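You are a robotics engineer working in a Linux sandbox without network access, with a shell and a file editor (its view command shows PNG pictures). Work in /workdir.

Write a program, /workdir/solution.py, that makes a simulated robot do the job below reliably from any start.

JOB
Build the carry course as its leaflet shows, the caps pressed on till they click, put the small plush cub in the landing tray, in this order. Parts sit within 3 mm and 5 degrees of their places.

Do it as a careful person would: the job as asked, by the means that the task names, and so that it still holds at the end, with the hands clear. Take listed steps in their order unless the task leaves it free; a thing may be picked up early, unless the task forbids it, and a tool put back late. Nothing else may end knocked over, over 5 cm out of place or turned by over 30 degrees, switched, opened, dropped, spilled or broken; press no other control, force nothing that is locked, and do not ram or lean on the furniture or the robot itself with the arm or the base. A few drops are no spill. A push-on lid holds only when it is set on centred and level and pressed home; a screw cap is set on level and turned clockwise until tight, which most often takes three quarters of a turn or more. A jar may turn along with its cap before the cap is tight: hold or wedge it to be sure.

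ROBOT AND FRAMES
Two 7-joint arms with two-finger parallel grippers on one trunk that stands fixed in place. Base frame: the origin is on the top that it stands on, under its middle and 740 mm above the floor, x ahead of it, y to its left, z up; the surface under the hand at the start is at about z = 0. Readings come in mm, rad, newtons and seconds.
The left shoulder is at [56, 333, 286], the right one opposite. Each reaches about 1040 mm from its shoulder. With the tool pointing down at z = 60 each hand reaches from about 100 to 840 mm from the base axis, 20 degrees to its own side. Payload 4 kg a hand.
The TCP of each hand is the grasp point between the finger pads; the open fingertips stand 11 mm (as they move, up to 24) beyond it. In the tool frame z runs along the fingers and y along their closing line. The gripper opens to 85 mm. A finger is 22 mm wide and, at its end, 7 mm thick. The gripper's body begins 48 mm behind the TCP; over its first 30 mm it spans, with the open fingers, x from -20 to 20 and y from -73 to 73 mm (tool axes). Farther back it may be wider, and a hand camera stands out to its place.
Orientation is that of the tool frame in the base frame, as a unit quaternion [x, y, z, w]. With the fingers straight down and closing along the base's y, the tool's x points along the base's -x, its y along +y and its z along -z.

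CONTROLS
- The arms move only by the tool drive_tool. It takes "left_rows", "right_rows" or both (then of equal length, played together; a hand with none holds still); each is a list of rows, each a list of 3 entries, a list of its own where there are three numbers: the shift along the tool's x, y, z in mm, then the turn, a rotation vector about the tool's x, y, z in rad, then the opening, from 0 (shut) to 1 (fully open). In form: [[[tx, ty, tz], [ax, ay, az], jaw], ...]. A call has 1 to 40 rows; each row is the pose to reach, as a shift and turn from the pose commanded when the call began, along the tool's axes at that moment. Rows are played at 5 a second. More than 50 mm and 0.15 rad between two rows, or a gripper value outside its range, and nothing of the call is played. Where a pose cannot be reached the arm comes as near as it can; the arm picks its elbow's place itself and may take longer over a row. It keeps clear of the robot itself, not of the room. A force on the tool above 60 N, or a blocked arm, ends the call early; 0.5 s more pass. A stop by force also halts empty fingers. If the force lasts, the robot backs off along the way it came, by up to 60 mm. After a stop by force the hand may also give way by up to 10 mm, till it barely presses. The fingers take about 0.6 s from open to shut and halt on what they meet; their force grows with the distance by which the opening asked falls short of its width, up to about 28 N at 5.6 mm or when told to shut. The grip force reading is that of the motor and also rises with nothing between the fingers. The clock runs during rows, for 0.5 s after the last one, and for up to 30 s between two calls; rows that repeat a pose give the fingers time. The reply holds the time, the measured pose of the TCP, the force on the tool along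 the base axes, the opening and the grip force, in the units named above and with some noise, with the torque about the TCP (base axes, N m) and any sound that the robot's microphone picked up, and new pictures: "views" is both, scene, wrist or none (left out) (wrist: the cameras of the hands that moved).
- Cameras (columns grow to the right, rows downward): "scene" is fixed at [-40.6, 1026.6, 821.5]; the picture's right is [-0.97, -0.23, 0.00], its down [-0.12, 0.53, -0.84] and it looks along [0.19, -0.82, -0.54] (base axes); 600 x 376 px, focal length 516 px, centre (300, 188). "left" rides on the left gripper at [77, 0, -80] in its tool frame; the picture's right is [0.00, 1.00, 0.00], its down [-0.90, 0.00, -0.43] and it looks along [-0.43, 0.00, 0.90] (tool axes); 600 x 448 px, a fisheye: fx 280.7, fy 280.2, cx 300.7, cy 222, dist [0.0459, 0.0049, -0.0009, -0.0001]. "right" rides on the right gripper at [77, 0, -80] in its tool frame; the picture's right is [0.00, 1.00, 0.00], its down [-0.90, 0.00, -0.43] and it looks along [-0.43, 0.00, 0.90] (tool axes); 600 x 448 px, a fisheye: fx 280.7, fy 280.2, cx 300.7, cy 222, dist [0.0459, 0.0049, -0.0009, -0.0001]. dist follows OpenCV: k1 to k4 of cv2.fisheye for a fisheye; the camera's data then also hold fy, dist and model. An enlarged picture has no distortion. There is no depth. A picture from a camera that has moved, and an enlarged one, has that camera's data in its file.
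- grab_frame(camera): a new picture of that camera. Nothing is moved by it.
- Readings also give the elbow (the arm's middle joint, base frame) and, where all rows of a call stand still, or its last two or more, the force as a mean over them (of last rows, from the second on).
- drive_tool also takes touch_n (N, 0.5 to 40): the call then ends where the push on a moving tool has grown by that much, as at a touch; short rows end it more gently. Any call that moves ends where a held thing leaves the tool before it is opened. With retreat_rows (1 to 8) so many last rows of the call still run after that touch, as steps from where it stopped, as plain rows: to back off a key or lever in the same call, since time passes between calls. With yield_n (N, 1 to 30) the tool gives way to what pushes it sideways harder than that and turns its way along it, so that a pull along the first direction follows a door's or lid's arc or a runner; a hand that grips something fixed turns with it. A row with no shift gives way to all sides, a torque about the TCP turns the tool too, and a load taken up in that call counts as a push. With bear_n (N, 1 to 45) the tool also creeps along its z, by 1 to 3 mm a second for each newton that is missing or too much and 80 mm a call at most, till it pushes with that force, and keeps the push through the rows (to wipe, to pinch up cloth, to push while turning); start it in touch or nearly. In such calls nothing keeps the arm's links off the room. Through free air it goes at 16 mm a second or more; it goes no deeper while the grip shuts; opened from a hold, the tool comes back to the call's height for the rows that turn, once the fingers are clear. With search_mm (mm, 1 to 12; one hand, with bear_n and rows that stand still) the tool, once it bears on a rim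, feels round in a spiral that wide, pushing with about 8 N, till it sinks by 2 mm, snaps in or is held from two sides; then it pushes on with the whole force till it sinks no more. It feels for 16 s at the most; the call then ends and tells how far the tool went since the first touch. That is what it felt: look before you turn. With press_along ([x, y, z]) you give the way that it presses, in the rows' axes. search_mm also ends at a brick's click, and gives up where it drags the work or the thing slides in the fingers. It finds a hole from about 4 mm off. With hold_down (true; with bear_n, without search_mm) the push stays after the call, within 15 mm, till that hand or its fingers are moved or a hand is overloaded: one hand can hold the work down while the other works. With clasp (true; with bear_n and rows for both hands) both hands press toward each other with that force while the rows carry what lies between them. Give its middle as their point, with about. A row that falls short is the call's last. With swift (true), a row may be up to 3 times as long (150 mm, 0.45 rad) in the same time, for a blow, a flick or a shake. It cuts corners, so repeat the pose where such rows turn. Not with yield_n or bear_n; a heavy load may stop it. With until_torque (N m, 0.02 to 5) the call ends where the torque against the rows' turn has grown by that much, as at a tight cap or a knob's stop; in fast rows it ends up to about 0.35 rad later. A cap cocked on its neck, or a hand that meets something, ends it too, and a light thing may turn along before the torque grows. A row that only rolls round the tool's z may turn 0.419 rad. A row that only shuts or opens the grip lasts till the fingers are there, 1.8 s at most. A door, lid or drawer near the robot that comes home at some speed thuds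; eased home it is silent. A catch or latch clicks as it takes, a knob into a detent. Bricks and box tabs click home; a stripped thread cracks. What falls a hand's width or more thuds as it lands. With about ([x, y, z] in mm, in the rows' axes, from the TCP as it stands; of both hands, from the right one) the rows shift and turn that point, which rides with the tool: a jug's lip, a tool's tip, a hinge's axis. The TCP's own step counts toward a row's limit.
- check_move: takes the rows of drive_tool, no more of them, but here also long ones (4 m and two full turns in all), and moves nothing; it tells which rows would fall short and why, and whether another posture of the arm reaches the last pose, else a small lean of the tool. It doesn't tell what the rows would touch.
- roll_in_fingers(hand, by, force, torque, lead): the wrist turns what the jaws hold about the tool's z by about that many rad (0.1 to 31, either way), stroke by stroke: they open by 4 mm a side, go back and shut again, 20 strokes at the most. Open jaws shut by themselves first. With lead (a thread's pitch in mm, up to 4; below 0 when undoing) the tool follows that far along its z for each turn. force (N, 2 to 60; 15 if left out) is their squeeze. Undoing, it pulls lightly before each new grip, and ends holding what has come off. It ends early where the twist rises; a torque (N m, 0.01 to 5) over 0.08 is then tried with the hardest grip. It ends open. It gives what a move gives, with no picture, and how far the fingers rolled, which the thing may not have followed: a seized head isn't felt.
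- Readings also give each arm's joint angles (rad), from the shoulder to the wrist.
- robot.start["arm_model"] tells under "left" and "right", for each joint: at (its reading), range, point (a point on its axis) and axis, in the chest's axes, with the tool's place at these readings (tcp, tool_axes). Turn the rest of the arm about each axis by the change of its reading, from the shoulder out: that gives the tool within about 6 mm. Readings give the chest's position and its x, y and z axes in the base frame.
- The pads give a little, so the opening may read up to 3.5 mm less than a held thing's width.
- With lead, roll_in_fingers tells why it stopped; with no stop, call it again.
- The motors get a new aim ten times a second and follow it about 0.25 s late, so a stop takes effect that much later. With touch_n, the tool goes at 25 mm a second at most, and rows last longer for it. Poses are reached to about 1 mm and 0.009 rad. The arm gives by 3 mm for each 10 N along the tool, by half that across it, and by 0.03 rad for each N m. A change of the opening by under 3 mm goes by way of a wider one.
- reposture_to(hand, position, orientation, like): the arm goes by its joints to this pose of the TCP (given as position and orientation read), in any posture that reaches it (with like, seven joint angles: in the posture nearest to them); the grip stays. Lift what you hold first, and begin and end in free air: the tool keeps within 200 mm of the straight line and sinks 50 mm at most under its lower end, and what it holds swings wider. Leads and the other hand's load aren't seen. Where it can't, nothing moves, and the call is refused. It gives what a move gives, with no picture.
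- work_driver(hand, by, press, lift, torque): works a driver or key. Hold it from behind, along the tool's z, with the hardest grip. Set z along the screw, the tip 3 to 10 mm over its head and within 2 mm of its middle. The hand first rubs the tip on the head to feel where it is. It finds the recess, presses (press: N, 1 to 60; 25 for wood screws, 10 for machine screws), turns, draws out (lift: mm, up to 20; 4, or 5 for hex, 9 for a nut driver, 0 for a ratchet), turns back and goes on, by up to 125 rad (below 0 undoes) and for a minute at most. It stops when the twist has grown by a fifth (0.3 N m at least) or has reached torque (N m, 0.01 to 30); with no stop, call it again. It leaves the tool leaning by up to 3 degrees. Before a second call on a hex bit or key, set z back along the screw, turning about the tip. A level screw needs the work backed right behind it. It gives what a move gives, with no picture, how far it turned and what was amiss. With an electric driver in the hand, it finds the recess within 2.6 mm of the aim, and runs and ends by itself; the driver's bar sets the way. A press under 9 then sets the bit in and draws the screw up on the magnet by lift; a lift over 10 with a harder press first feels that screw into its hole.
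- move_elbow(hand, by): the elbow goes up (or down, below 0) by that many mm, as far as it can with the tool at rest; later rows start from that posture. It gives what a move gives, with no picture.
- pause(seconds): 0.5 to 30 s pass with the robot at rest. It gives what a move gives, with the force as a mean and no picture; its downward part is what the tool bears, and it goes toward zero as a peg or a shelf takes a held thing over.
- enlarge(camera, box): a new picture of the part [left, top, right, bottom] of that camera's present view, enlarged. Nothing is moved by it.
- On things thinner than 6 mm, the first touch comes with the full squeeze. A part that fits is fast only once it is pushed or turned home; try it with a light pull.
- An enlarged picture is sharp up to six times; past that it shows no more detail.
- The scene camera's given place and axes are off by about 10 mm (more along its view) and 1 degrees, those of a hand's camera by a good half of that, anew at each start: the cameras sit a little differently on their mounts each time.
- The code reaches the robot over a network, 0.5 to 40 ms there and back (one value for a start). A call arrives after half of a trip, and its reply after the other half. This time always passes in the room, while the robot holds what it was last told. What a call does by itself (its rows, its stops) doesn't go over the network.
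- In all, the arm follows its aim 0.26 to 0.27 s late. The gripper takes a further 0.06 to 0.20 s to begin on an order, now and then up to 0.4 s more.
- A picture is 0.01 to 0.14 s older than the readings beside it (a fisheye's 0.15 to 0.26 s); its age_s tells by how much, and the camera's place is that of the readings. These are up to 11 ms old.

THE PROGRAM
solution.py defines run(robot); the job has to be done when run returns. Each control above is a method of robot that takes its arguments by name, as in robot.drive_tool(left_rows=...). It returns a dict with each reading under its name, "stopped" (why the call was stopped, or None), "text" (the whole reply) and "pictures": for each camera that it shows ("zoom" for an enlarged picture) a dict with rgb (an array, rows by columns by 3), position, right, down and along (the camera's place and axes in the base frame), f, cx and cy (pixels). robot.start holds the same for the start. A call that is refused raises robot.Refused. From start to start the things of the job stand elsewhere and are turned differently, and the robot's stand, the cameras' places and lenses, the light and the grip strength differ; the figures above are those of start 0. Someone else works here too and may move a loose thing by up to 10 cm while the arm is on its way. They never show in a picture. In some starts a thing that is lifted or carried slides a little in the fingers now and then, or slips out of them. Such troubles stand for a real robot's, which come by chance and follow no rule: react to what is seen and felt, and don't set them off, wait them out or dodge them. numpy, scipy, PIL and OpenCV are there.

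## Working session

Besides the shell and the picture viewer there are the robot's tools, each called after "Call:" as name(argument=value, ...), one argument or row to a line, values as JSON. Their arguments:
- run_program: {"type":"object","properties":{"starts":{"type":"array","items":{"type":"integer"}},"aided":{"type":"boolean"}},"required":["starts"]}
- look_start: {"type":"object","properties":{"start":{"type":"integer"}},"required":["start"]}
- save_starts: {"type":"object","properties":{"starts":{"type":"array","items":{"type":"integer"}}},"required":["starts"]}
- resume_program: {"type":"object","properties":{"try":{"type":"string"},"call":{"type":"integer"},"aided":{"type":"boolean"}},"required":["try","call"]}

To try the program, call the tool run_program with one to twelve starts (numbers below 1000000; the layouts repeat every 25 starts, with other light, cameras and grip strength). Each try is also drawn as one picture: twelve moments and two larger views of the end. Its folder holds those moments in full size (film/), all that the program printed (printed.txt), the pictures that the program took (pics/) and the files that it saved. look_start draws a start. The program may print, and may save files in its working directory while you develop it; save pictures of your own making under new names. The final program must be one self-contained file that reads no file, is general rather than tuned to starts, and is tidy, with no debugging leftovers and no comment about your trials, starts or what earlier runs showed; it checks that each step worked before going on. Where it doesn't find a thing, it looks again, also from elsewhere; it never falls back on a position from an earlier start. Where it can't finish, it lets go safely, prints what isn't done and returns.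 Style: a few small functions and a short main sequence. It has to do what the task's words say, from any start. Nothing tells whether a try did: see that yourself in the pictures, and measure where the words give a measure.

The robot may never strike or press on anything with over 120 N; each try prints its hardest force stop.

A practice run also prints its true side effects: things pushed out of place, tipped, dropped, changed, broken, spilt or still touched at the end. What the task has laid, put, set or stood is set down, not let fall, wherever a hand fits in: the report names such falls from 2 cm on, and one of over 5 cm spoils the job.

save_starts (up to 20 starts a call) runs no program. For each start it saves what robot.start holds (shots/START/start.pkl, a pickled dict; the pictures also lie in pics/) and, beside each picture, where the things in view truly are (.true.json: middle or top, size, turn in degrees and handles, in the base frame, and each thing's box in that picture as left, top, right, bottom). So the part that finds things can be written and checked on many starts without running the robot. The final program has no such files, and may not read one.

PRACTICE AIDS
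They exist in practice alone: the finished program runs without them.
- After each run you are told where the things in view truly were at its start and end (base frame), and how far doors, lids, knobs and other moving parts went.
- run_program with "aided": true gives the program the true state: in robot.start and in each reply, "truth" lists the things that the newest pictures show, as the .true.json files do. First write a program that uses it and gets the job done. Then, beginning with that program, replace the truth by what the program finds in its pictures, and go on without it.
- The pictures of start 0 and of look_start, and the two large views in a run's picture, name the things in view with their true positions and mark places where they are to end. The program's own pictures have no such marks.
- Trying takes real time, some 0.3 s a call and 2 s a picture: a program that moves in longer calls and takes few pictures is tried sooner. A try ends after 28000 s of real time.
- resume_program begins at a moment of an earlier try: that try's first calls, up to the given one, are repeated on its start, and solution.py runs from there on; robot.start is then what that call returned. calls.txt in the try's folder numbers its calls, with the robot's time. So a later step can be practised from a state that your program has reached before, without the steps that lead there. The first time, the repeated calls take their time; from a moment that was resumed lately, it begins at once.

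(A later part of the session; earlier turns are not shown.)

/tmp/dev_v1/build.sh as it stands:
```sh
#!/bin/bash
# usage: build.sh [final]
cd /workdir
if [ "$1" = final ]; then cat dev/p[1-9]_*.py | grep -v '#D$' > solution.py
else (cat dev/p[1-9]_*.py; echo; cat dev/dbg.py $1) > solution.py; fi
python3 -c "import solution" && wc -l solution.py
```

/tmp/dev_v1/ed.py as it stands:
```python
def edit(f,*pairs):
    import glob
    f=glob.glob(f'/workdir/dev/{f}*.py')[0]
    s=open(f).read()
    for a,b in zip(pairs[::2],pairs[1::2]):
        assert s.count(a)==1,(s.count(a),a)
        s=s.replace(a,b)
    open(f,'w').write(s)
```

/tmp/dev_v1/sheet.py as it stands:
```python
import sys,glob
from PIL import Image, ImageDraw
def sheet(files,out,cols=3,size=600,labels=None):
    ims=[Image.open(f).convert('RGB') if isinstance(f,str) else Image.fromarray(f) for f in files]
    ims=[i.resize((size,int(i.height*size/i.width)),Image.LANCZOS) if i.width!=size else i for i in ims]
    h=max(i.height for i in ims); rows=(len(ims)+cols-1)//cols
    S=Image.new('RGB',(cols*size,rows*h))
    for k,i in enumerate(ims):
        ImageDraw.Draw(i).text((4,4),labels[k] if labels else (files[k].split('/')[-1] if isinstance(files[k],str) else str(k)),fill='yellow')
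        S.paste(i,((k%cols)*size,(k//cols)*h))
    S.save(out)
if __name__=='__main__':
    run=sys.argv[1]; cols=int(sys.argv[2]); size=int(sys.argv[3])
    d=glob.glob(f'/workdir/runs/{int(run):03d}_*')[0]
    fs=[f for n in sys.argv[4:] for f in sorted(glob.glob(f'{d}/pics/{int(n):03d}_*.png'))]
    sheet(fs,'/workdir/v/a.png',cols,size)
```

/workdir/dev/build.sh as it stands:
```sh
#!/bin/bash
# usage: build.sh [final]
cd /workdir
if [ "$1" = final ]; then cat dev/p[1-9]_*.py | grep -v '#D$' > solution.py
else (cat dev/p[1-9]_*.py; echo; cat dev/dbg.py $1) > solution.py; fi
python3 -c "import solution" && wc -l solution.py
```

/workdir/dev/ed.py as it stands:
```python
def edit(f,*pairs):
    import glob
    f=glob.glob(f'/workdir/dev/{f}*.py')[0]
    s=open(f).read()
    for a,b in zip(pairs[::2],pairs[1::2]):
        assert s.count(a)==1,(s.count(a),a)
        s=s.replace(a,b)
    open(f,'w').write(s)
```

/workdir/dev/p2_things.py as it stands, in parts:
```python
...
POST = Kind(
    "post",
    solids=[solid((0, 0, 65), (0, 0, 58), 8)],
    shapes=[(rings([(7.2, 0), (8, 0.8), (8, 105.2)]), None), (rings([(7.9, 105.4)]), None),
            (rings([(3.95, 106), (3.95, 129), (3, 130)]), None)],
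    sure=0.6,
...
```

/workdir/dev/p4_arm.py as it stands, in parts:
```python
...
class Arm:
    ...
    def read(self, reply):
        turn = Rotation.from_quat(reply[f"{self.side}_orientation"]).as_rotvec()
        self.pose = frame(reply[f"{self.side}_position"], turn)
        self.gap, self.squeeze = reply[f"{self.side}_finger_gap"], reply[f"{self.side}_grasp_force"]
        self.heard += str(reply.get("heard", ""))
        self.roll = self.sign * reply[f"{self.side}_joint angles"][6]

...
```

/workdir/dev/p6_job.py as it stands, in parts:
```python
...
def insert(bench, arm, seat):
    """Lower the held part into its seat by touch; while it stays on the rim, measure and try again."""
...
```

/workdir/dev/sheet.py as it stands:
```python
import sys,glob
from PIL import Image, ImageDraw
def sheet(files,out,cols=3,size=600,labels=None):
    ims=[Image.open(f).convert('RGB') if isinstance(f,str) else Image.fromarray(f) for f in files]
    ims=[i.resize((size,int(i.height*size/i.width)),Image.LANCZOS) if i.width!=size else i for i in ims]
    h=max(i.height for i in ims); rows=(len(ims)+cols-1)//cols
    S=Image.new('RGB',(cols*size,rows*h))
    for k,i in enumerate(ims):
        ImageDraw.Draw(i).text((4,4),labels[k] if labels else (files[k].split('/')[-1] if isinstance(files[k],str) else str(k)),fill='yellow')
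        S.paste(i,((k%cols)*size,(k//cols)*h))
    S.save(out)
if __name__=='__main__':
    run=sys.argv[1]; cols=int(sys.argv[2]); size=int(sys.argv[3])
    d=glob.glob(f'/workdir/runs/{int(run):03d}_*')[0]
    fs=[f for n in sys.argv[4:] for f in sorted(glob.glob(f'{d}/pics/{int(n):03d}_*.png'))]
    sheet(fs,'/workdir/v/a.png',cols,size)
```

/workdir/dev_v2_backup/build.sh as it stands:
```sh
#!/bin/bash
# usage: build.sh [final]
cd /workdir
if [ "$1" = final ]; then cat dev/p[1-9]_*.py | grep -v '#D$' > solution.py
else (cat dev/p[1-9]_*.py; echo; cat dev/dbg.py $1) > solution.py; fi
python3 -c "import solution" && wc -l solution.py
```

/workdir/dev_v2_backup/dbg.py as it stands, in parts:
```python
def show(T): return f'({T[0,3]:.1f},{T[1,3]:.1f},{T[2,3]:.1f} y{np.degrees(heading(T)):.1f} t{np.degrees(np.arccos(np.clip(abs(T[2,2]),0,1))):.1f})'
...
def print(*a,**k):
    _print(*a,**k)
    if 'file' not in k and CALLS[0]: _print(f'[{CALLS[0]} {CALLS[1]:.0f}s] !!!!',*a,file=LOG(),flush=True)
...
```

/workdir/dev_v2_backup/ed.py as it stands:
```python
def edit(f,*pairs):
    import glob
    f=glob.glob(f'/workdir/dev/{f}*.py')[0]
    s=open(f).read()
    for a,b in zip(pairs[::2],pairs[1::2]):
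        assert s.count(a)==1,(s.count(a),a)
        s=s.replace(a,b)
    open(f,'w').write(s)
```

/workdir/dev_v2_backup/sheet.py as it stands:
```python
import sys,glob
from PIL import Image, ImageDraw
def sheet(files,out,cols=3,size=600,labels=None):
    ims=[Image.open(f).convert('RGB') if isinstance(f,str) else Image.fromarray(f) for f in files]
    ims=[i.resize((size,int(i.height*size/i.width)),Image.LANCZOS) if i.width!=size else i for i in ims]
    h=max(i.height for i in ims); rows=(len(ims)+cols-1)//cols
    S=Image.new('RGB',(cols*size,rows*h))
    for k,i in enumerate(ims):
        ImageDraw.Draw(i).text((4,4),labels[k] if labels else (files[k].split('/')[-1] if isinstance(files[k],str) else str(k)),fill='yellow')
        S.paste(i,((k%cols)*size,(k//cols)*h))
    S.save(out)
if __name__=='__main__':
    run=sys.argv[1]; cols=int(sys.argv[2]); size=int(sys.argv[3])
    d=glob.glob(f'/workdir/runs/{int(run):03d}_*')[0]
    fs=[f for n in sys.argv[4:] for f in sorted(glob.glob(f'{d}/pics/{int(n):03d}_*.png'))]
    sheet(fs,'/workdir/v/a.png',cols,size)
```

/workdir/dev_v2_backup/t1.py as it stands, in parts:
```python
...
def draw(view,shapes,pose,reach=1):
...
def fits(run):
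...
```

```bash
cd /workdir; sed -n '/\[303 /,$p' runs/021_start57/log.txt | cut -c1-190 | grep -v "sight\|offers" | head -90
```

```text
[303 521s] chosen left 27.77 (235.9,446.3,27.3 y-89.7 t20.5) (181.1,445.1,29.7 y-90.2 t20.0) 38
[307 527s]    drive left {'touch_n': 8} [236.7, 476.2, 106.7] F [0.4, -1.1, -0.3] gap 38.2  
[309 528s] measure post (236.4,355.6,6.4 y90.3 t89.5) -> (239.5,352.4,6.4 y89.8 t89.5) 0.79
[310 530s]    drive left {'touch_n': 6} [239.5, 467.5, 92.7] F [-0.2, 0.4, 1.1] gap 38.2  
[311 534s]    drive left {'touch_n': 4} [239.6, 443.3, 27.6] F [0.4, 0.1, -1.0] gap 38.2  
[313 535s] measure post (239.5,352.4,6.4 y89.8 t89.5) -> (239.6,349.2,6.4 y89.8 t89.5) 0.76
[313 535s] !!!! the post is no longer where it was; trying again
[316 539s]    drive left {'touch_n': 15} [238.9, 460.4, 73.3] F [-0.7, 0.4, -0.5] gap 52.0  
[324 550s]   first post (240.8,354.4,8.0 y89.8 t90.0) (244.1,353.5,6.2 y92.1 t89.7) 0.35
[326 551s]   first post (239.5,352.4,6.4 y89.8 t89.5) (240.6,353.2,9.1 y90.5 t89.1) 0.81
[330 555s] located post (247.5,347.0,21.7 y89.6 t89.3) 0.59 (239.3,353.7,6.4 y90.1 t89.5) 0.74
[330 555s]    no 32.96 (159.2,397.4,26.6 y-60.2 t44.0) True False
[330 555s]    no 34.2 (159.2,397.4,26.6 y119.8 t44.0) True False
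[330 555s]    no 34.36 (159.2,397.4,26.6 y-60.2 t44.0) True False
[330 555s]    no 35.6 (159.2,397.4,26.6 y119.8 t44.0) True False
[331 555s] chosen left 21.96 (181.2,451.2,26.6 y-90.2 t44.0) (270.9,15.4,112.6 y59.8 t46.0) 38
[332 555s] chosen left 27.76 (239.1,444.4,27.3 y-89.9 t20.5) (181.1,445.1,29.7 y-90.2 t20.0) 38
[336 574s]    drive left {'touch_n': 8} [238.5, 473.7, 107.0] F [0.2, -0.2, -0.4] gap 38.1  
[338 575s] measure post (239.3,353.7,6.4 y90.1 t89.5) -> (239.7,350.1,6.4 y89.8 t89.5) 0.88
[339 576s]    drive left {'touch_n': 6} [239.3, 464.9, 93.2] F [0.3, 0.0, 0.5] gap 38.1  
[341 581s]    drive left {'touch_n': 4} [239.9, 440.9, 27.0] F [-0.4, -0.3, 0.6] gap 38.1  
[343 582s] measure post (239.7,350.1,6.4 y89.8 t89.5) -> (239.7,349.0,6.4 y89.8 t89.5) 0.72
[344 584s] gripped (239.6,441.4,26.9 y-90.1 t20.4) 15.6 33.7 -0.39
[348 589s] measure post (241.5,358.1,103.8 y89.8 t89.3) -> (241.8,360.9,106.2 y90.1 t89.9) 0.8
[351 592s]    drive left {'touch_n': 8} [181.5, 443.9, 102.4] F [-0.7, 0.2, -0.5] gap 15.6  
[352 596s]    drive left {'touch_n': 4} [181.3, 443.5, 47.7] F [-0.1, 0.0, 0.3] gap 15.6  
[353 598s]    drive left {'touch_n': 4} [180.6, 444.4, 26.7] F [-0.2, 0.3, 0.6] gap 15.6 row 9 (left hand): the force on the tool changed by as much as was as 
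[355 602s]    drive left {'touch_n': 15} [181.8, 461.5, 72.5] F [0.4, 1.2, 0.9] gap 29.4  
[363 614s]   first post (180.8,354.6,8.0 y89.8 t90.0) (180.6,357.4,8.0 y90.6 t88.9) 0.85
[367 618s] located post (179.9,356.6,7.3 y90.3 t89.2) 0.8 (180.3,355.6,8.0 y89.8 t90.0) 0.78
[368 618s] chosen left 21.53 (180.6,452.2,26.6 y-90.2 t44.0) (270.9,15.4,112.6 y59.8 t46.0) 38
[373 625s]    drive left {'touch_n': 8} [180.0, 511.3, 88.0] F [-0.6, -0.5, 0.4] gap 38.3  
[375 626s] measure post (180.3,355.6,8.0 y89.8 t90.0) -> (180.3,355.5,8.0 y89.9 t90.0) 0.9
[376 628s]    drive left {'touch_n': 6} [180.9, 500.9, 77.0] F [0.8, -0.1, 0.1] gap 38.3  
[377 632s]    drive left {'touch_n': 4} [180.0, 455.6, 32.9] F [-0.2, -0.3, 1.3] gap 38.3 row 18 (left hand): the force on the tool changed by as much as was a 
[377 632s] !!!! the fingers met something on their way to the post; trying again
[380 636s]    drive left {'touch_n': 15} [180.2, 490.1, 66.3] F [-0.6, 1.0, -0.2] gap 52.2  
[388 648s]   first post (180.8,354.6,8.0 y89.8 t90.0) (189.0,370.3,29.3 y97.9 t74.7) 0.14
[390 649s]   first post (180.3,355.5,8.0 y89.9 t90.0) (193.2,373.6,35.7 y100.2 t70.5) 0.13
[398 663s]   first post (180.8,354.6,8.0 y89.8 t90.0) (176.5,353.0,9.4 y87.2 t88.1) 0.12
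[400 665s]   first post (180.3,355.5,8.0 y89.9 t90.0) (177.6,353.2,10.4 y88.7 t87.5) 0.1
[402 666s]   first post (611.9,-372.3,8.0 y176.0 t90.0) (614.1,-368.2,18.3 y177.5 t87.4) 0.32
[408 676s]   first post (180.8,354.6,8.0 y89.8 t90.0) (180.8,354.6,8.0 y89.8 t90.0) 0.0
[410 678s]   first post (180.3,355.5,8.0 y89.9 t90.0) (180.3,355.5,8.0 y89.9 t90.0) 0.0
[412 679s]   first post (355.1,-463.2,8.0 y164.0 t90.0) (247.8,-429.8,12.6 y-19.5 t89.0) 0.32
[414 681s]   first post (351.0,-467.6,8.0 y60.0 t90.0) (360.6,-439.6,-6.5 y60.1 t4.7) 0.36
[422 694s]   first post (180.8,354.6,8.0 y89.8 t90.0) (175.9,368.2,31.6 y90.1 t73.6) 0.12
[424 695s]   first post (180.3,355.5,8.0 y89.9 t90.0) (179.4,367.9,31.7 y92.0 t73.7) 0.12
[426 696s]   first post (491.0,318.3,8.0 y96.0 t90.0) (493.2,306.5,2.1 y95.2 t89.1) 0.33
[428 698s]   first post (487.3,261.0,8.0 y88.0 t90.0) (490.0,356.7,12.4 y-89.4 t85.8) 0.29
[434 708s]   first post (180.8,354.6,8.0 y89.8 t90.0) (166.4,357.4,11.4 y83.7 t88.9) 0.07
[436 710s]   first post (180.3,355.5,8.0 y89.9 t90.0) (164.7,357.7,11.2 y83.0 t89.0) 0.06
[438 711s]   first post (73.3,394.6,8.0 y32.0 t90.0) (70.3,390.4,6.8 y32.5 t88.6) 0.35
[446 726s]   first post (180.8,354.6,8.0 y89.8 t90.0) (179.0,363.9,28.2 y90.7 t75.7) 0.1
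[448 728s]   first post (180.3,355.5,8.0 y89.9 t90.0) (174.0,363.6,28.6 y87.3 t75.7) 0.08
[456 745s]   first post (180.8,354.6,8.0 y89.8 t90.0) (182.2,352.4,11.2 y89.6 t88.2) 0.02
[458 746s]   first post (180.3,355.5,8.0 y89.9 t90.0) (179.8,352.3,11.2 y88.6 t88.1) 0.03
[464 756s]   first post (180.8,354.6,8.0 y89.8 t90.0) (175.4,357.8,9.6 y87.9 t89.0) 0.08
[466 757s]   first post (180.3,355.5,8.0 y89.9 t90.0) (176.2,356.9,9.0 y87.3 t89.4) 0.06
[468 759s]   first post (694.7,288.0,8.0 y92.0 t90.0) (714.8,292.8,-0.2 y92.0 t8.9) 0.47
[476 771s]   first post (180.8,354.6,8.0 y89.8 t90.0) (188.3,362.4,14.4 y95.7 t84.5) 0.18
[478 772s]   first post (180.3,355.5,8.0 y89.9 t90.0) (181.9,352.7,8.6 y90.2 t89.6) 0.16
[480 773s]   first post (600.1,-276.3,8.0 y4.0 t90.0) (602.1,-269.3,4.2 y3.8 t7.7) 0.6
[484 779s] located post (670.4,-276.7,8.5 y4.0 t12.1) 0.48 (596.6,-269.8,8.0 y-1.5 t90.0) 0.37
[484 779s] !!!! FAILED the post was not found
[484 779s] !!!! The course is built and the cub lies in the tray.
```

```bash
cd /workdir; python3 - <<'E'
exec(open('/workdir/dev/t1.py').read())
F=[e for e in fits('021_start57') if e['kind']=='post' and e['call'] in (375,388,438)]
ims=[]
for e in F[:6]:
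    vs=e['views'](); print(e['call'],show(e['out'][0]),e['out'][1])
    ims.append(draw(vs[-1],POST.shapes,e['out'][0]))
import os
fs=[f for f in sorted(glob.glob('runs/021_start57/pics/*_left.png')) if int(os.path.basename(f)[:3])>400]
print(fs)
S=Image.new('RGB',(1800,950))
for i,im in enumerate(ims): S.paste(Image.fromarray(im).resize((500,500)),(500*(i%3),500*(i//3)))
for i,f in enumerate(fs[-5:-2]): S.paste(Image.open(f).convert('RGB'),(600*i,500))
S.save('v/a.png')
E
```

```text
375 (180.3,355.5,8.0 y89.9 t90.0) 0.8958333333333334
388 (189.0,370.3,29.3 y97.9 t74.7) 0.13656387665198239
438 (70.3,390.4,6.8 y32.5 t88.6) 0.35
['runs/021_start57/pics/406_left.png', 'runs/021_start57/pics/432_left.png', 'runs/021_start57/pics/467_left.png', 'runs/021_start57/pics/479_left.png', 'runs/021_start57/pics/502_left.png', 'runs/021_start57/pics/511_left.png']
```

View /workdir/v/a.png

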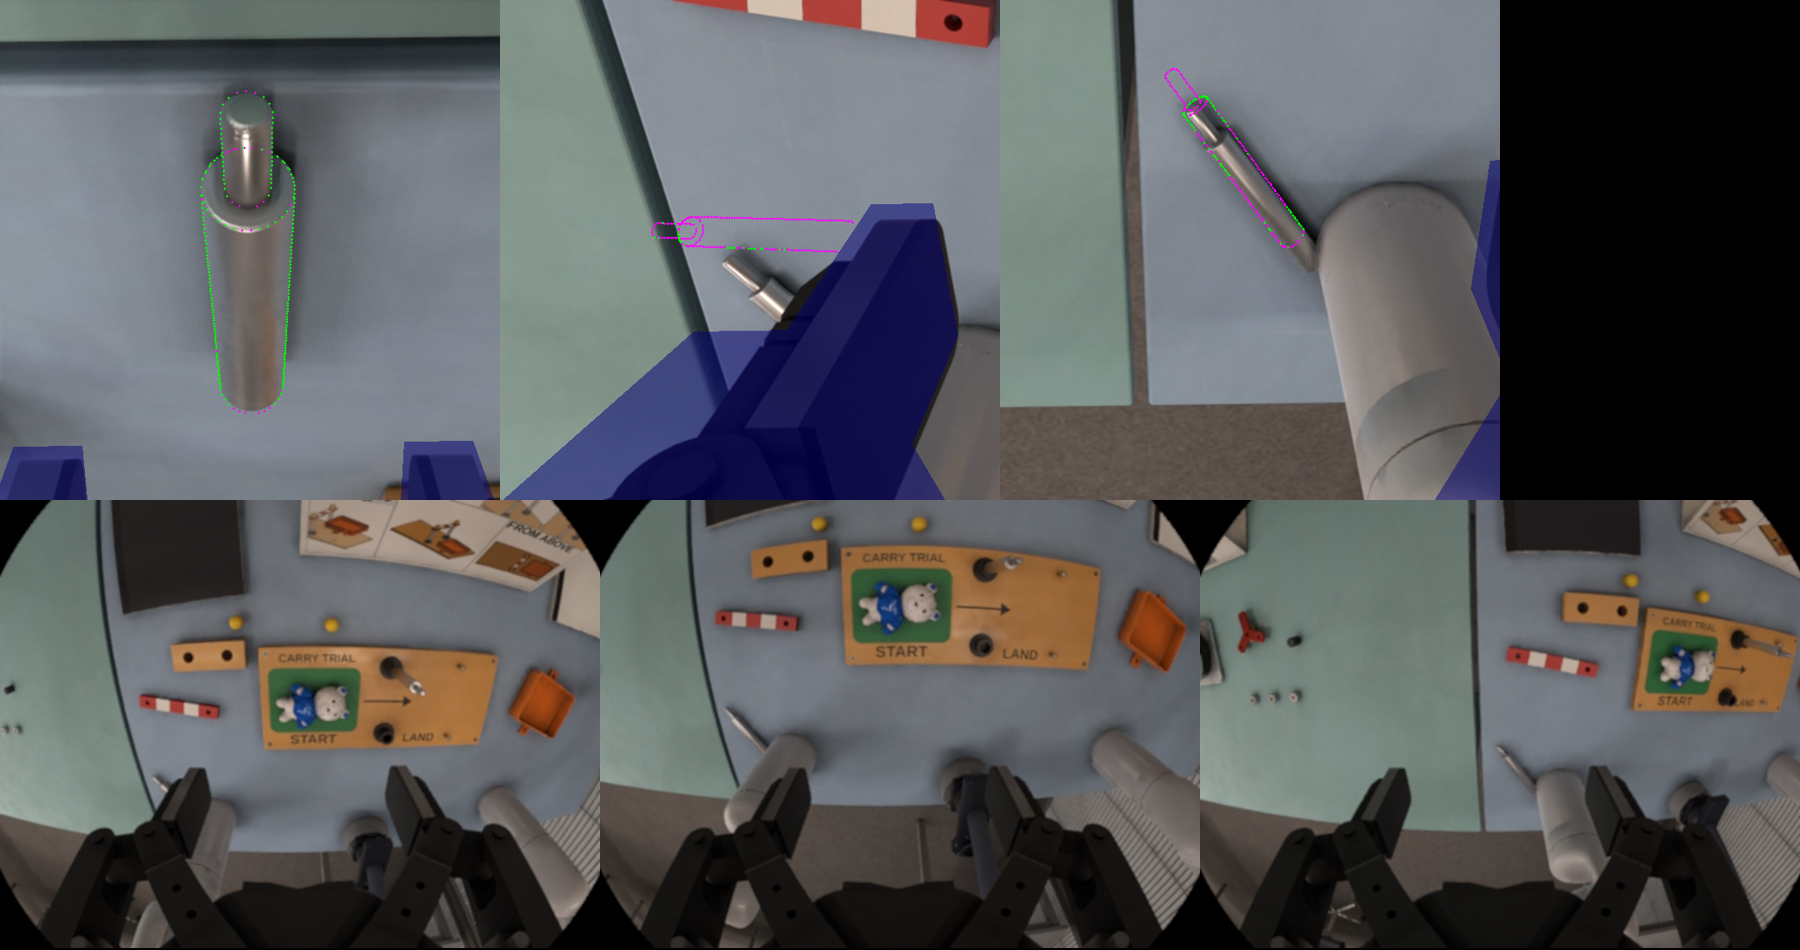

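```bash
cd /workdir; python3 - <<'E'
import sys; sys.path.insert(0,'dev')
from ed import edit
edit('p5_','if share < 0.4 or views','if share < 0.3 or views')
edit('p6_','range(-420, 421, 60)','range(-360, 361, 60)')
E
dev/build.sh
```

```text
1260 solution.py
```

Call:
run_program(
  starts=[111,134,128,136],
)

```text
start 111: the program ran to its end; ended at 1227 s after 1010 calls; force stops 0; side effects: none; picture: runs/023_start111/film.png
truly, at the start (base frame, mm): hurdle post middle [400.0, 322.0, 69.0], turned -90.0 degrees; hurdle post middle [400.0, 258.0, 69.0], turned -90.0 degrees; striped crossbar middle [325.0, 306.0, 6.0], turned -173.0 degrees; landing tray middle [340.0, -381.0, 17.0], turned 150.0 degrees; post cap middle [398.0, 220.0, 12.0], turned 143.0 degrees; post cap middle [466.0, -28.0, 11.0], turned -55.0 degrees; small plush cub middle [320.0, 122.0, 36.0]; landing tray top [340.0, -381.0, 4.0], turned 150.0 degrees; black lab book middle [630.0, 340.0, 7.0], turned -87.0 degrees; course leaflet middle [639.0, -47.0, 133.0], turned -84.0 degrees
truly, at the end (base frame, mm): hurdle post middle [262.0, 0.0, 81.0], turned -118.0 degrees; hurdle post middle [378.0, 0.0, 81.0], turned -70.0 degrees; striped crossbar middle [320.0, 0.0, 127.0], turned -90.0 degrees; landing tray middle [340.0, -381.0, 17.0], turned 150.0 degrees; post cap middle [177.0, -5.0, 11.0], turned 130.0 degrees; post cap middle [378.0, 0.0, 144.0], turned 99.0 degrees; small plush cub middle [321.0, 122.0, 36.0]; landing tray top [340.0, -381.0, 4.0], turned 150.0 degrees
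the cap is not in the fingers; trying again
the cap is not in the fingers; trying again
the cap is no longer where it was; trying again
the cap is no longer where it was; trying again
the cap is no longer where it was; trying again
the cap is no longer where it was; trying again
the cap is no longer where it was; trying again
the cap does not go into its place; trying again
the cap does not go into its place; trying again
the cap does not go into its place; trying again
Stopped: the cap could not be put in its place. Not done: cap, tray, cub

start 134: the program ran to its end; ended at 1532 s after 1134 calls; force stops 0; side effects: none; picture: runs/023_start134/film.png
truly, at the start (base frame, mm): hurdle post middle [300.0, 322.0, 69.0], turned -90.0 degrees; hurdle post middle [300.0, 258.0, 69.0], turned -90.0 degrees; striped crossbar middle [343.0, 286.0, 6.0], turned 174.0 degrees; landing tray middle [253.0, -417.0, 17.0], turned -17.0 degrees; post cap middle [390.0, 98.0, 11.0], turned -23.0 degrees; post cap middle [-21.0, 306.0, 11.0], turned -90.0 degrees; small plush cub middle [220.0, 122.0, 36.0]; landing tray top [253.0, -417.0, 4.0], turned -17.0 degrees; course leaflet middle [527.0, -64.0, 133.0], turned -90.0 degrees; black lab book middle [530.0, 340.0, 7.0], turned -87.0 degrees; white lab book middle [530.0, -450.0, 7.0], turned -94.0 degrees
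truly, at the end (base frame, mm): hurdle post middle [162.0, 0.0, 81.0], turned -120.0 degrees; hurdle post middle [278.0, 0.0, 81.0], turned -49.0 degrees; striped crossbar middle [220.0, 0.0, 127.0], turned -90.0 degrees; landing tray middle [220.0, -125.0, 33.0], turned -90.0 degrees; post cap middle [278.0, 0.0, 144.0], turned 157.0 degrees; post cap middle [162.0, 0.0, 144.0], turned 107.0 degrees; small plush cub middle [220.0, -125.0, 40.0]; landing tray top [220.0, -125.0, 20.0], turned -90.0 degrees; white lab book middle [530.0, -450.0, 7.0], turned -94.0 degrees; black lab book middle [530.0, 340.0, 7.0], turned -87.0 degrees
the post is not in the fingers; trying again
the cap is no longer where it was; trying again
the tray does not go into its place; trying again
the tray does not go into its place; trying again
the tray does not go into its place; trying again
the tray is not in the fingers; trying again
the tray does not go into its place; trying again
the tray does not go into its place; trying again
The course is built and the cub lies in the tray.

start 128: the program ran to its end; ended at 349 s after 200 calls; force stops 0; side effects: none; picture: runs/023_start128/film.png
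truly, at the start (base frame, mm): hurdle post middle [300.0, 322.0, 69.0], turned -90.0 degrees; hurdle post middle [300.0, 258.0, 69.0], turned -90.0 degrees; striped crossbar middle [191.0, 366.0, 6.0], turned 132.0 degrees; landing tray middle [258.0, -345.0, 17.0], turned 22.0 degrees; post cap middle [337.0, 372.0, 11.0], turned 62.0 degrees; post cap middle [44.0, 110.0, 11.0], turned 164.0 degrees; small plush cub middle [220.0, 122.0, 36.0]; landing tray top [258.0, -345.0, 4.0], turned 22.0 degrees; course leaflet middle [542.0, -23.0, 133.0], turned -81.0 degrees; black lab book middle [530.0, 340.0, 7.0], turned -87.0 degrees
truly, at the end (base frame, mm): hurdle post middle [300.0, 322.0, 69.0], turned -90.0 degrees; hurdle post middle [278.0, 0.0, 81.0], turned -60.0 degrees; striped crossbar middle [191.0, 366.0, 6.0], turned 132.0 degrees; landing tray middle [258.0, -345.0, 17.0], turned 22.0 degrees; post cap middle [337.0, 372.0, 11.0], turned 62.0 degrees; post cap middle [44.0, 110.0, 11.0], turned 164.0 degrees; small plush cub middle [220.0, 122.0, 36.0]; landing tray top [258.0, -345.0, 4.0], turned 22.0 degrees; white lab book middle [530.0, -450.0, 7.0], turned -94.0 degrees; black lab book middle [530.0, 340.0, 7.0], turned -87.0 degrees
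no hand can get at the post; trying again
no hand can get at the post; trying again
no hand can get at the post; trying again
no hand can get at the post; trying again
no hand can get at the post; trying again
no hand can get at the post; trying again
no hand can get at the post; trying again
no hand can get at the post; trying again
no hand can get at the post; trying again
no hand can get at the post; trying again
Stopped: the post could not be put in its place. Not done: post, crossbar, cap, cap, tray, cub

start 136: the program ran to its end; ended at 988 s after 707 calls; force stops 0; side effects: none; picture: runs/023_start136/film.png
truly, at the start (base frame, mm): hurdle post middle [400.0, 322.0, 69.0], turned -90.0 degrees; hurdle post middle [400.0, 258.0, 69.0], turned -90.0 degrees; striped crossbar middle [325.0, 306.0, 6.0], turned -173.0 degrees; landing tray middle [340.0, -381.0, 17.0], turned 150.0 degrees; post cap middle [398.0, 220.0, 12.0], turned 143.0 degrees; post cap middle [466.0, -28.0, 11.0], turned -55.0 degrees; small plush cub middle [320.0, 122.0, 36.0]; landing tray top [340.0, -381.0, 4.0], turned 150.0 degrees; black lab book middle [630.0, 340.0, 7.0], turned -87.0 degrees; course leaflet middle [639.0, -47.0, 133.0], turned -84.0 degrees
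truly, at the end (base frame, mm): hurdle post middle [262.0, 0.0, 81.0], turned -90.0 degrees; hurdle post middle [378.0, 0.0, 81.0], turned -68.0 degrees; striped crossbar middle [320.0, 0.0, 127.0], turned -90.0 degrees; landing tray middle [319.0, -125.0, 33.0], turned 90.0 degrees; post cap middle [262.0, 0.0, 144.0], turned -161.0 degrees; post cap middle [378.0, 0.0, 144.0], turned 95.0 degrees; small plush cub middle [321.0, -125.0, 40.0]; landing tray top [319.0, -125.0, 20.0], turned -90.0 degrees
the cap is no longer where it was; trying again
the cap is no longer where it was; trying again
the cap is not in the fingers; trying again
the cap is not in the fingers; trying again
the tray is not in the fingers; trying again
The course is built and the cub lies in the tray.
```

```bash
cd /workdir; cut -c1-230 runs/023_start128/log.txt | grep -v "  first\|drive" | sed -n '1,45p'
```

```text
[8 23s] sight leaflet (441.0,-30.0,0.0 y10.0 t0.0)
[10 25s] sight board (217.6,9.7,0.0 y-0.2 t0.0)
[28 46s] calibrated right (219.8,0.5,0.0 y0.1 t0.0) 0.89 [4.42, 3.58, -9.85, 14.7, 14.84, -3.43, -7.02] [1.26, 1.35, 1.38]
[36 61s] sight leaflet (450.0,-42.0,0.0 y10.0 t0.0)
[38 63s] sight board (225.8,-2.9,0.0 y0.7 t0.0)
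[56 83s] calibrated left (219.2,0.2,0.0 y-0.2 t0.0) 0.85 [-2.68, 4.16, -1.43, 2.39, -2.96, 14.31, -1.81] [1.3, 1.46, 1.53]
[62 91s] sight post holder (301.4,291.0,0.0 y90.0 t0.0)
[64 92s] sight book (531.0,339.0,0.0 y3.0 t0.0)
[64 92s] sight crossbar (192.3,367.7,0.0 y42.0 t0.0)
[64 92s] sight cap (338.9,373.2,0.0 y-0.0 t0.0)
[64 92s] sight cap (44.5,112.1,0.0 y-0.0 t0.0)
[64 92s] sight cub (222.0,129.0,16.0 y96.0 t0.0)
[70 100s] located post (299.7,258.3,5.6 y90.0 t0.6) 0.82 (300.0,258.2,4.0 y90.0 t0.0) 0.84
[70 100s] offers [('right', 60, 1.0), ('left', 60, 1.3)]
[71 100s] chosen left 1.25 (300.0,258.2,100.0 y90.0 t0.0) (277.2,0.0,112.0 y119.8 t0.0) 38
[77 110s] measure post (300.0,258.2,4.0 y90.0 t0.0) -> (299.6,258.2,4.0 y90.0 t0.0) 0.86
[81 116s] measure post (299.6,258.2,4.0 y90.0 t0.0) -> (299.8,258.3,4.0 y90.0 t0.0) 0.81
[82 117s] gripped (299.7,258.4,100.3 y90.2 t0.0) 16.1 21.0 0.11
[88 124s] measure post (278.7,1.3,105.5 y119.6 t0.3) -> (278.6,1.9,105.5 y119.6 t0.4) 0.91
[89 128s] entry (277.3,-0.3,112.2 y119.9 t0.1) (277.7,-0.5,139.0 y119.8 t0.2)
[94 135s] measure post (277.2,0.0,16.0 y119.8 t0.0) -> (276.9,0.9,16.1 y119.8 t0.5) 0.83
[94 135s] seated (276.9,0.9,16.1 y119.8 t0.5)
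[100 142s] sight book (531.0,339.0,0.0 y3.0 t0.0)
[100 142s] sight crossbar (192.3,367.7,0.0 y42.0 t0.0)
[100 142s] sight cap (339.0,373.3,0.0 y-0.0 t0.0)
[100 142s] sight cap (44.8,112.4,0.0 y-0.0 t0.0)
[100 142s] sight cub (222.0,129.0,16.0 y96.0 t0.0)
[106 150s] located post (306.6,316.3,129.3 y-89.9 t3.3) 0.65 (300.3,322.2,4.0 y90.0 t0.0) 0.5
[106 150s] offers [('right', 0, None), ('left', 0, None)]
[106 150s] !!!! no hand can get at the post; trying again
[110 164s] sight book (531.0,339.0,0.0 y3.0 t0.0)
[110 164s] sight crossbar (192.5,367.6,0.0 y42.0 t0.0)
[110 164s] sight cap (339.0,373.3,0.0 y-0.0 t0.0)
[110 164s] sight cap (45.0,112.5,0.0 y-0.0 t0.0)
[110 164s] sight cub (222.0,129.0,16.0 y96.0 t0.0)
[116 173s] located post (298.3,324.3,6.0 y90.0 t1.9) 0.78 (306.5,316.7,129.3 y-89.9 t3.3) 0.65
[116 173s] offers [('right', 0, None), ('left', 0, None)]
[116 173s] !!!! no hand can get at the post; trying again
[120 191s] sight book (531.0,339.0,0.0 y3.0 t0.0)
[120 191s] sight crossbar (192.4,367.8,0.0 y42.0 t0.0)
[120 191s] sight cap (339.0,373.3,0.0 y-0.0 t0.0)
[120 191s] sight cap (44.6,112.5,0.0 y-0.0 t0.0)
[120 191s] sight cub (222.0,129.0,16.0 y96.0 t0.0)
[126 199s] located post (298.5,324.4,4.9 y90.0 t1.7) 0.83 (306.2,316.5,129.3 y-89.9 t3.3) 0.66
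[126 199s] offers [('right', 0, None), ('left', 0, None)]
```

```bash
cd /workdir; cut -c1-200 runs/023_start134/log.txt | grep -E "!!!!|calib|chosen|shove|located|measure tray|entry|gripped|thud|left the" | head -150
```

```text
[30 46s] calibrated right (218.6,0.3,0.0 y-0.0 t0.0) 0.89 [-5.85, 0.5, -5.41, -1.54, -5.15, -8.38, -4.32] [1.56, 1.6, 1.58]
[58 85s] calibrated left (219.5,-0.2,0.0 y-0.2 t0.0) 0.87 [1.11, 5.27, -7.02, 6.22, -0.06, 10.17, -5.75] [1.29, 1.42, 1.44]
[72 102s] located post (299.5,258.4,6.7 y90.0 t1.1) 0.82 (300.5,257.8,4.0 y90.0 t0.0) 0.81
[73 102s] chosen left 1.24 (300.5,257.8,100.0 y90.0 t0.0) (277.5,-0.3,112.0 y119.8 t0.0) 38
[87 121s] gripped (301.1,256.3,98.9 y89.9 t0.1) 15.9 45.0 -1.04
[90 125s]    drive left {} [316.2, 206.6, 168.4] F [0.2, 0.2, -0.7] gap 0.0 row 5 (left hand): the held thing left the tool; the commanded pose i 
[90 125s] !!!! the post is not in the fingers; trying again
[107 147s] located post (300.2,257.6,7.9 y90.0 t1.0) 0.8 (300.9,257.0,4.0 y90.0 t0.0) 0.75
[108 147s] chosen left 1.23 (300.9,257.0,100.0 y90.0 t0.0) (277.5,-0.3,112.0 y119.8 t0.0) 38
[119 163s] gripped (299.2,257.3,99.7 y90.0 t0.2) 15.3 44.6 0.28
[127 175s] entry (277.9,-0.7,112.9 y119.9 t0.3) (278.2,-0.8,139.9 y119.7 t0.2)
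[144 197s] located post (298.0,325.0,3.4 y90.0 t1.7) 0.84 (300.4,322.3,4.0 y90.0 t0.0) 0.79
[145 197s] chosen left 1.68 (300.4,322.3,100.0 y150.0 t0.0) (161.5,0.0,112.0 y119.8 t0.0) 38
[157 214s] gripped (301.0,320.8,100.8 y150.1 t0.1) 15.5 44.8 0.05
[164 228s] entry (162.5,-1.5,113.4 y120.0 t0.2) (162.7,-1.9,140.4 y119.7 t0.1)
[181 250s] located crossbar (343.3,285.8,0.6 y83.4 t0.4) 0.91 (343.2,285.9,0.0 y83.4 t0.0) 0.82
[181 250s] shove -5.29 (341.7,291.7,36.0 y105.0 t0.0) (355.9,238.6,36.0 y105.0 t0.0) True
[204 290s] located crossbar (355.8,236.2,1.3 y83.2 t2.9) 0.95 (356.0,236.4,0.0 y83.2 t0.0) 0.85
[205 290s] chosen left 12.47 (356.0,236.4,29.0 y83.2 t0.0) (219.5,-0.2,150.0 y179.8 t0.0) 27
[216 304s] gripped (354.3,236.8,29.3 y83.4 t0.3) 22.0 44.2 1.45
[223 315s] entry (220.0,-0.1,150.6 y-180.0 t0.3) (219.5,-0.5,177.9 y179.8 t0.4)
[240 338s] located cap (390.4,97.5,1.6 y0.0 t0.3) 0.98 (390.3,97.3,0.0 y-0.0 t0.0) 0.94
[241 338s] chosen left 9.78 (387.4,97.3,29.8 y-0.0 t12.0) (280.4,-0.4,162.8 y179.8 t12.0) 37
[253 356s] gripped (387.5,98.1,30.1 y0.1 t11.8) 20.6 44.8 0.98
[262 369s] entry (280.5,0.1,163.1 y179.8 t11.5) (281.2,0.1,179.2 y-180.0 t11.4)
[285 402s] located cap (625.2,-348.3,10.9 y-15.6 t84.0) 0.38 (627.3,-348.2,10.5 y-25.0 t90.0) 0.32
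[291 408s] located cap (627.2,-365.0,31.5 y60.4 t77.2) 0.34 (650.7,-373.4,10.5 y151.0 t90.0) 0.26
[297 413s] located cap (634.2,-356.5,1.2 y1.1 t15.7) 0.3 (635.8,-355.2,0.0 y-0.0 t0.0) 0.13
[329 464s] located cap (-23.5,305.7,1.3 y-0.0 t2.1) 0.92 (-24.5,306.9,0.0 y-0.0 t0.0) 0.9
[336 482s] chosen left 12.57 (-32.5,304.7,33.9 y15.0 t36.0) (163.6,-7.9,166.9 y104.8 t36.0) 37
[348 501s] !!!! the cap is no longer where it was; trying again
[371 542s] located cap (637.0,-365.9,-0.0 y-0.4 t10.5) 0.34 (625.8,-362.3,10.5 y8.1 t90.0) 0.3
[379 549s] located cap (637.0,-364.8,-0.2 y-0.3 t9.7) 0.34 (636.4,-364.8,0.0 y-0.0 t0.0) 0.13
[411 605s] located cap (-106.1,342.2,2.0 y-0.0 t1.8) 1.0 (-107.8,344.2,0.0 y-0.0 t0.0) 0.9
[418 625s] chosen left 9.82 (-113.5,344.2,30.4 y-0.0 t24.0) (167.1,0.0,163.4 y179.8 t24.0) 37
[432 645s] gripped (-109.5,341.3,30.4 y-0.1 t24.0) 20.9 44.7 -0.07
[441 661s] entry (166.3,0.1,160.8 y179.7 t23.5) (166.4,0.7,175.8 y179.6 t23.8)
[460 690s] located tray (250.6,-418.6,0.6 y163.9 t0.8) 0.83 (250.3,-418.7,0.0 y163.7 t0.0) 0.68
[461 690s] chosen right 6.58 (321.7,-436.5,34.8 y-106.3 t12.0) (221.4,-198.2,50.8 y180.0 t12.0) 26
[467 697s] measure tray (250.3,-418.7,0.0 y163.7 t0.0) -> (250.5,-416.7,0.0 y163.6 t0.0) 0.65
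[471 702s] measure tray (250.5,-416.7,0.0 y163.6 t0.0) -> (250.4,-416.4,0.0 y163.6 t0.0) 0.87
[472 704s] gripped (321.7,-435.4,34.6 y-106.5 t11.9) 2.8 40.1 0.21
[478 711s] measure tray (218.1,-124.8,74.0 y90.1 t0.3) -> (217.8,-125.2,75.3 y91.1 t1.7) 0.85
[480 716s] entry (219.7,-198.6,47.5 y178.9 t11.9) (219.0,-198.5,68.4 y178.9 t11.8)
[484 720s] measure tray (219.3,-125.0,41.2 y89.9 t0.6) -> (219.5,-124.9,42.2 y89.8 t0.5) 0.66
[485 722s] entry (219.7,-198.5,47.0 y179.0 t11.8) (219.3,-198.6,67.6 y178.8 t11.3)
[489 725s] measure tray (220.1,-124.0,40.8 y89.4 t0.6) -> (219.9,-123.9,40.9 y89.4 t0.6) 0.65
[490 727s] entry (219.8,-198.7,46.7 y179.0 t11.9) (219.9,-198.6,67.3 y178.5 t11.4)
[494 731s] measure tray (219.3,-126.0,40.7 y90.1 t1.1) -> (219.5,-125.8,40.7 y90.0 t1.1) 0.73
[497 734s] entry (220.6,-198.9,46.5 y179.0 t11.8) (220.7,-198.9,67.5 y179.1 t11.1)
[502 741s] measure tray (220.9,-124.9,42.6 y89.6 t0.4) -> (220.4,-124.9,41.5 y89.6 t0.5) 0.77
[504 744s] entry (219.6,-198.0,46.0 y179.0 t11.3) (219.9,-198.7,65.8 y178.7 t11.4)
[508 747s] measure tray (219.9,-124.8,40.1 y89.8 t1.0) -> (218.9,-124.6,40.1 y89.9 t0.9) 0.78
[509 749s] entry (218.3,-198.2,45.5 y178.9 t11.2) (218.0,-198.8,66.0 y178.8 t11.5)
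[513 753s] measure tray (218.8,-124.2,39.4 y89.5 t1.0) -> (218.5,-124.0,39.5 y89.5 t0.9) 0.74
[515 756s] entry (218.2,-199.8,45.2 y178.9 t11.0) (218.3,-199.4,65.8 y178.5 t11.0)
[519 759s] measure tray (218.6,-125.4,39.3 y89.8 t1.0) -> (218.5,-125.2,39.0 y89.7 t0.8) 0.71
[520 761s] entry (219.7,-200.3,46.0 y179.0 t10.9) (220.4,-200.3,65.2 y178.9 t10.4)
[525 767s] measure tray (217.0,-125.6,42.6 y89.6 t0.5) -> (217.3,-125.6,42.3 y89.5 t0.6) 0.74
[528 771s] entry (221.5,-199.2,46.4 y179.1 t10.8) (221.5,-199.4,66.3 y178.6 t10.5)
[532 774s] measure tray (220.7,-125.1,41.3 y89.9 t0.5) -> (220.8,-125.1,40.9 y90.0 t0.4) 0.72
[534 777s] entry (219.9,-197.2,47.0 y179.1 t10.7) (219.8,-197.2,66.6 y179.1 t10.3)
[538 781s] measure tray (218.8,-123.2,39.3 y89.7 t1.3) -> (218.7,-123.3,39.7 y89.7 t1.2) 0.72
[541 785s] entry (217.7,-198.0,46.4 y179.0 t10.4) (217.4,-198.6,66.6 y178.8 t10.2)
[545 789s] measure tray (219.2,-123.5,40.7 y89.9 t1.0) -> (219.3,-123.6,40.6 y89.9 t0.9) 0.75
[548 793s] entry (217.6,-200.2,46.6 y179.1 t10.4) (217.9,-200.3,66.9 y178.7 t9.5)
[552 796s] measure tray (215.6,-125.5,40.0 y90.1 t0.5) -> (216.1,-125.3,40.3 y90.1 t0.7) 0.74
[554 800s] entry (219.6,-201.1,45.9 y179.0 t10.3) (219.0,-201.1,65.6 y179.1 t10.4)
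[556 802s] !!!! the tray does not go into its place; trying again
[559 805s] measure tray (217.9,-127.4,80.4 y90.0 t0.2) -> (217.3,-127.4,79.2 y90.0 t0.3) 0.81
[578 836s] located tray (255.8,-361.3,1.6 y88.7 t1.4) 0.73 (255.1,-362.0,0.0 y89.0 t0.0) 0.64
[579 836s] chosen right 6.48 (259.5,-435.6,35.4 y179.0 t24.0) (224.2,-198.2,51.4 y180.0 t24.0) 26
[585 843s] measure tray (255.1,-362.0,0.0 y89.0 t0.0) -> (257.3,-359.9,0.0 y89.4 t0.0) 0.54
[589 848s] measure tray (257.3,-359.9,0.0 y89.4 t0.0) -> (257.1,-359.9,0.0 y89.8 t0.0) 0.66
[590 850s] gripped (261.3,-433.7,34.9 y179.4 t24.1) 2.8 39.7 0.3
[596 857s] measure tray (220.2,-125.1,72.6 y89.8 t0.1) -> (221.7,-125.6,74.1 y91.1 t1.9) 0.66
[598 862s] entry (219.0,-199.0,47.9 y178.2 t23.7) (218.5,-198.5,68.4 y178.4 t23.6)
[602 865s] measure tray (220.1,-124.6,39.7 y89.9 t0.8) -> (219.5,-124.7,40.0 y89.8 t0.7) 0.56
[603 867s] entry (219.2,-199.0,47.5 y178.2 t23.6) (219.6,-198.9,67.4 y178.0 t23.6)
[607 871s] measure tray (220.0,-125.0,41.7 y89.7 t1.2) -> (219.7,-125.1,41.4 y89.7 t1.0) 0.56
[609 874s] entry (219.1,-198.8,47.4 y178.2 t23.4) (219.3,-198.2,69.0 y178.1 t22.4)
[613 878s] measure tray (218.3,-124.9,40.1 y90.2 t1.0) -> (218.3,-124.9,40.2 y90.2 t0.9) 0.6
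[614 880s] entry (220.1,-198.6,47.1 y178.2 t23.3) (220.5,-198.0,68.0 y178.5 t23.1)
[618 883s] measure tray (220.5,-125.9,40.5 y89.7 t0.9) -> (220.6,-125.8,41.4 y89.7 t0.5) 0.57
[619 885s] entry (219.2,-197.6,47.2 y178.2 t23.2) (219.2,-197.6,68.0 y177.9 t22.9)
[623 888s] measure tray (218.6,-123.4,40.7 y90.3 t0.9) -> (218.6,-123.3,40.6 y90.1 t0.7) 0.59
[624 890s] entry (218.2,-197.9,47.5 y178.3 t23.1) (217.8,-197.4,68.1 y178.4 t22.8)
[628 894s] measure tray (216.8,-124.4,40.9 y90.2 t0.3) -> (217.8,-124.5,41.1 y90.2 t0.2) 0.6
[630 898s] entry (218.2,-199.4,47.0 y178.4 t23.0) (218.5,-199.7,67.6 y178.6 t22.9)
[634 901s] measure tray (218.2,-126.0,40.6 y89.7 t0.8) -> (218.2,-126.0,40.2 y89.9 t0.6) 0.6
[636 904s] entry (219.0,-199.8,47.3 y178.4 t22.8) (218.5,-200.0,68.6 y178.3 t22.2)
[640 907s] measure tray (217.8,-124.3,41.0 y89.8 t0.9) -> (217.6,-124.2,41.0 y89.9 t0.8) 0.58
[643 912s] entry (221.0,-199.0,47.3 y178.3 t22.7) (221.0,-198.5,69.0 y178.3 t22.3)
[647 915s] measure tray (219.8,-125.0,40.1 y89.9 t1.0) -> (219.7,-125.1,40.3 y90.0 t0.9) 0.58
[649 918s] entry (219.4,-197.1,47.1 y178.3 t22.4) (219.5,-196.8,68.4 y178.3 t22.1)
[653 922s] measure tray (220.1,-123.4,40.5 y89.6 t1.0) -> (220.2,-123.4,40.1 y89.6 t1.0) 0.6
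[654 924s] entry (217.2,-197.8,47.3 y178.3 t22.6) (217.8,-198.1,68.5 y177.9 t21.9)
[658 927s] measure tray (214.9,-124.2,40.1 y90.1 t0.9) -> (214.6,-124.3,40.3 y90.0 t0.8) 0.6
[661 931s] entry (217.2,-200.1,47.4 y178.4 t22.3) (217.4,-200.2,67.2 y178.4 t22.2)
[665 935s] measure tray (217.7,-126.2,40.4 y89.9 t0.9) -> (217.4,-126.2,40.4 y89.8 t0.6) 0.55
[668 939s] entry (219.5,-200.8,47.4 y178.4 t22.2) (219.5,-200.5,68.2 y178.4 t21.4)
[670 941s] !!!! the tray does not go into its place; trying again
[673 944s] measure tray (219.4,-125.5,80.9 y89.8 t0.3) -> (218.8,-125.5,80.4 y90.1 t0.4) 0.66
[692 974s] located tray (256.3,-359.7,2.8 y58.1 t0.6) 0.75 (255.6,-360.9,0.0 y58.3 t0.0) 0.51
[693 974s] chosen right 6.62 (221.8,-426.4,35.4 y148.3 t24.0) (224.2,-198.2,51.4 y180.0 t24.0) 26
[699 981s] measure tray (255.6,-360.9,0.0 y58.3 t0.0) -> (257.4,-359.0,0.0 y58.5 t0.0) 0.52
[705 988s] measure tray (257.4,-359.0,0.0 y58.5 t0.0) -> (256.5,-358.2,0.0 y59.0 t0.0) 0.72
[706 990s] gripped (222.9,-425.0,35.6 y148.3 t24.0) 2.6 39.7 1.1
[712 998s] measure tray (221.6,-123.7,76.0 y89.8 t0.1) -> (222.8,-124.3,77.4 y90.6 t2.0) 0.64
[714 1002s] entry (221.4,-198.9,47.6 y178.4 t23.7) (221.7,-198.2,68.6 y178.1 t23.5)
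[718 1006s] measure tray (219.5,-124.6,42.1 y90.2 t0.9) -> (219.5,-124.6,41.6 y90.3 t0.6) 0.56
[720 1008s] entry (220.8,-198.9,48.0 y178.3 t23.4) (220.4,-199.5,69.5 y178.6 t22.9)
[724 1012s] measure tray (217.9,-124.7,41.3 y90.2 t1.0) -> (218.1,-124.8,41.4 y90.3 t0.9) 0.55
[725 1014s] entry (220.3,-198.8,47.8 y178.3 t23.3) (219.9,-198.4,69.2 y178.5 t22.8)
[729 1017s] measure tray (219.5,-125.0,39.9 y89.8 t0.8) -> (219.1,-125.1,40.7 y89.8 t0.8) 0.59
[732 1021s] entry (221.7,-198.8,47.8 y178.3 t23.1) (221.6,-198.9,68.7 y178.1 t22.9)
[736 1025s] measure tray (220.4,-125.3,39.8 y89.8 t1.2) -> (220.4,-125.2,39.7 y89.8 t0.9) 0.58
[737 1026s] entry (220.8,-197.6,48.0 y178.3 t22.9) (221.5,-197.5,68.8 y178.2 t22.6)
[741 1030s] measure tray (219.6,-124.8,39.6 y89.7 t1.2) -> (219.2,-124.8,39.6 y89.8 t1.2) 0.61
[742 1032s] entry (219.8,-198.0,47.7 y178.3 t22.9) (220.2,-197.6,68.6 y178.0 t22.5)
[746 1036s] measure tray (218.0,-125.2,39.8 y89.8 t1.5) -> (217.9,-125.2,39.6 y89.9 t1.2) 0.58
[748 1038s] entry (219.5,-199.4,48.0 y178.2 t22.6) (219.3,-199.9,69.4 y178.4 t21.7)
[752 1042s] measure tray (218.8,-123.7,41.7 y89.4 t0.6) -> (218.8,-123.8,41.3 y89.4 t0.3) 0.62
[756 1046s] entry (220.5,-200.1,48.2 y178.2 t22.4) (220.4,-200.4,69.2 y177.6 t21.8)
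[760 1050s] measure tray (217.5,-126.5,40.3 y89.9 t0.8) -> (217.2,-126.5,40.5 y89.7 t0.6) 0.54
[762 1053s] entry (222.4,-199.0,48.2 y178.4 t22.3) (222.4,-199.2,69.1 y178.1 t21.9)
[766 1056s] measure tray (221.2,-125.1,41.6 y90.1 t1.0) -> (221.1,-125.2,41.4 y90.2 t1.0) 0.6
[767 1058s] entry (220.9,-197.1,48.0 y178.3 t22.2) (220.4,-196.9,69.1 y178.6 t22.0)
[771 1062s] measure tray (220.3,-123.2,40.1 y89.9 t1.3) -> (219.9,-123.2,40.1 y89.9 t1.0) 0.63
[772 1064s] entry (218.5,-197.8,47.8 y178.2 t21.9) (218.7,-198.2,68.4 y178.2 t21.5)
[776 1068s] measure tray (217.6,-123.2,40.1 y90.0 t1.2) -> (217.6,-123.2,40.0 y89.8 t0.9) 0.58
[777 1070s] entry (218.6,-200.1,47.8 y178.2 t21.8) (218.7,-199.6,68.7 y178.1 t21.3)
[781 1074s] measure tray (217.7,-124.7,40.5 y89.7 t1.1) -> (217.1,-124.7,39.5 y89.7 t0.8) 0.58
[783 1077s] entry (221.0,-200.9,48.4 y178.2 t21.3) (221.4,-200.6,69.0 y178.0 t20.8)
[785 1079s] !!!! the tray does not go into its place; trying again
[788 1082s] measure tray (218.2,-127.5,80.2 y89.9 t0.7) -> (218.0,-127.5,79.9 y90.0 t0.6) 0.65
[807 1112s] located tray (255.9,-360.2,3.0 y58.0 t0.6) 0.89 (255.1,-361.4,0.0 y58.1 t0.0) 0.57
[808 1112s] chosen right 6.62 (221.1,-426.8,35.4 y148.1 t24.0) (224.2,-198.2,51.4 y180.0 t24.0) 26
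[814 1119s] measure tray (255.1,-361.4,0.0 y58.1 t0.0) -> (256.7,-359.3,0.0 y58.5 t0.0) 0.59
[820 1126s] measure tray (256.7,-359.3,0.0 y58.5 t0.0) -> (256.0,-358.8,0.0 y58.8 t0.0) 0.67
[821 1128s] gripped (224.0,-426.7,37.2 y148.5 t24.1) 2.8 40.1 1.2
[822 1131s]    drive right {} [235.1, -430.6, 92.2] F [0.4, -0.1, -0.3] gap 0.0 row 8 (right hand): the held thing left the tool; the commanded pose  
[822 1131s] !!!! the tray is not in the fingers; trying again
[839 1152s] located tray (261.7,-363.0,3.0 y58.6 t0.6) 0.84 (260.9,-364.2,0.0 y58.7 t0.0) 0.49
[840 1152s] chosen right 6.58 (227.6,-430.0,35.4 y148.7 t24.0) (224.2,-198.2,51.4 y180.0 t24.0) 26
[846 1160s] measure tray (260.9,-364.2,0.0 y58.7 t0.0) -> (263.0,-362.3,0.0 y59.1 t0.0) 0.59
[851 1167s] measure tray (263.0,-362.3,0.0 y59.1 t0.0) -> (262.0,-361.7,0.0 y59.4 t0.0) 0.65
[852 1168s] gripped (229.0,-427.5,34.1 y149.1 t23.9) 2.8 39.9 -0.04
[858 1175s] measure tray (218.8,-126.5,75.2 y89.9 t0.2) -> (219.6,-126.9,76.3 y90.4 t1.4) 0.56
[859 1179s] entry (221.9,-198.7,47.1 y179.2 t24.0) (221.7,-199.0,68.1 y179.1 t24.1)
```

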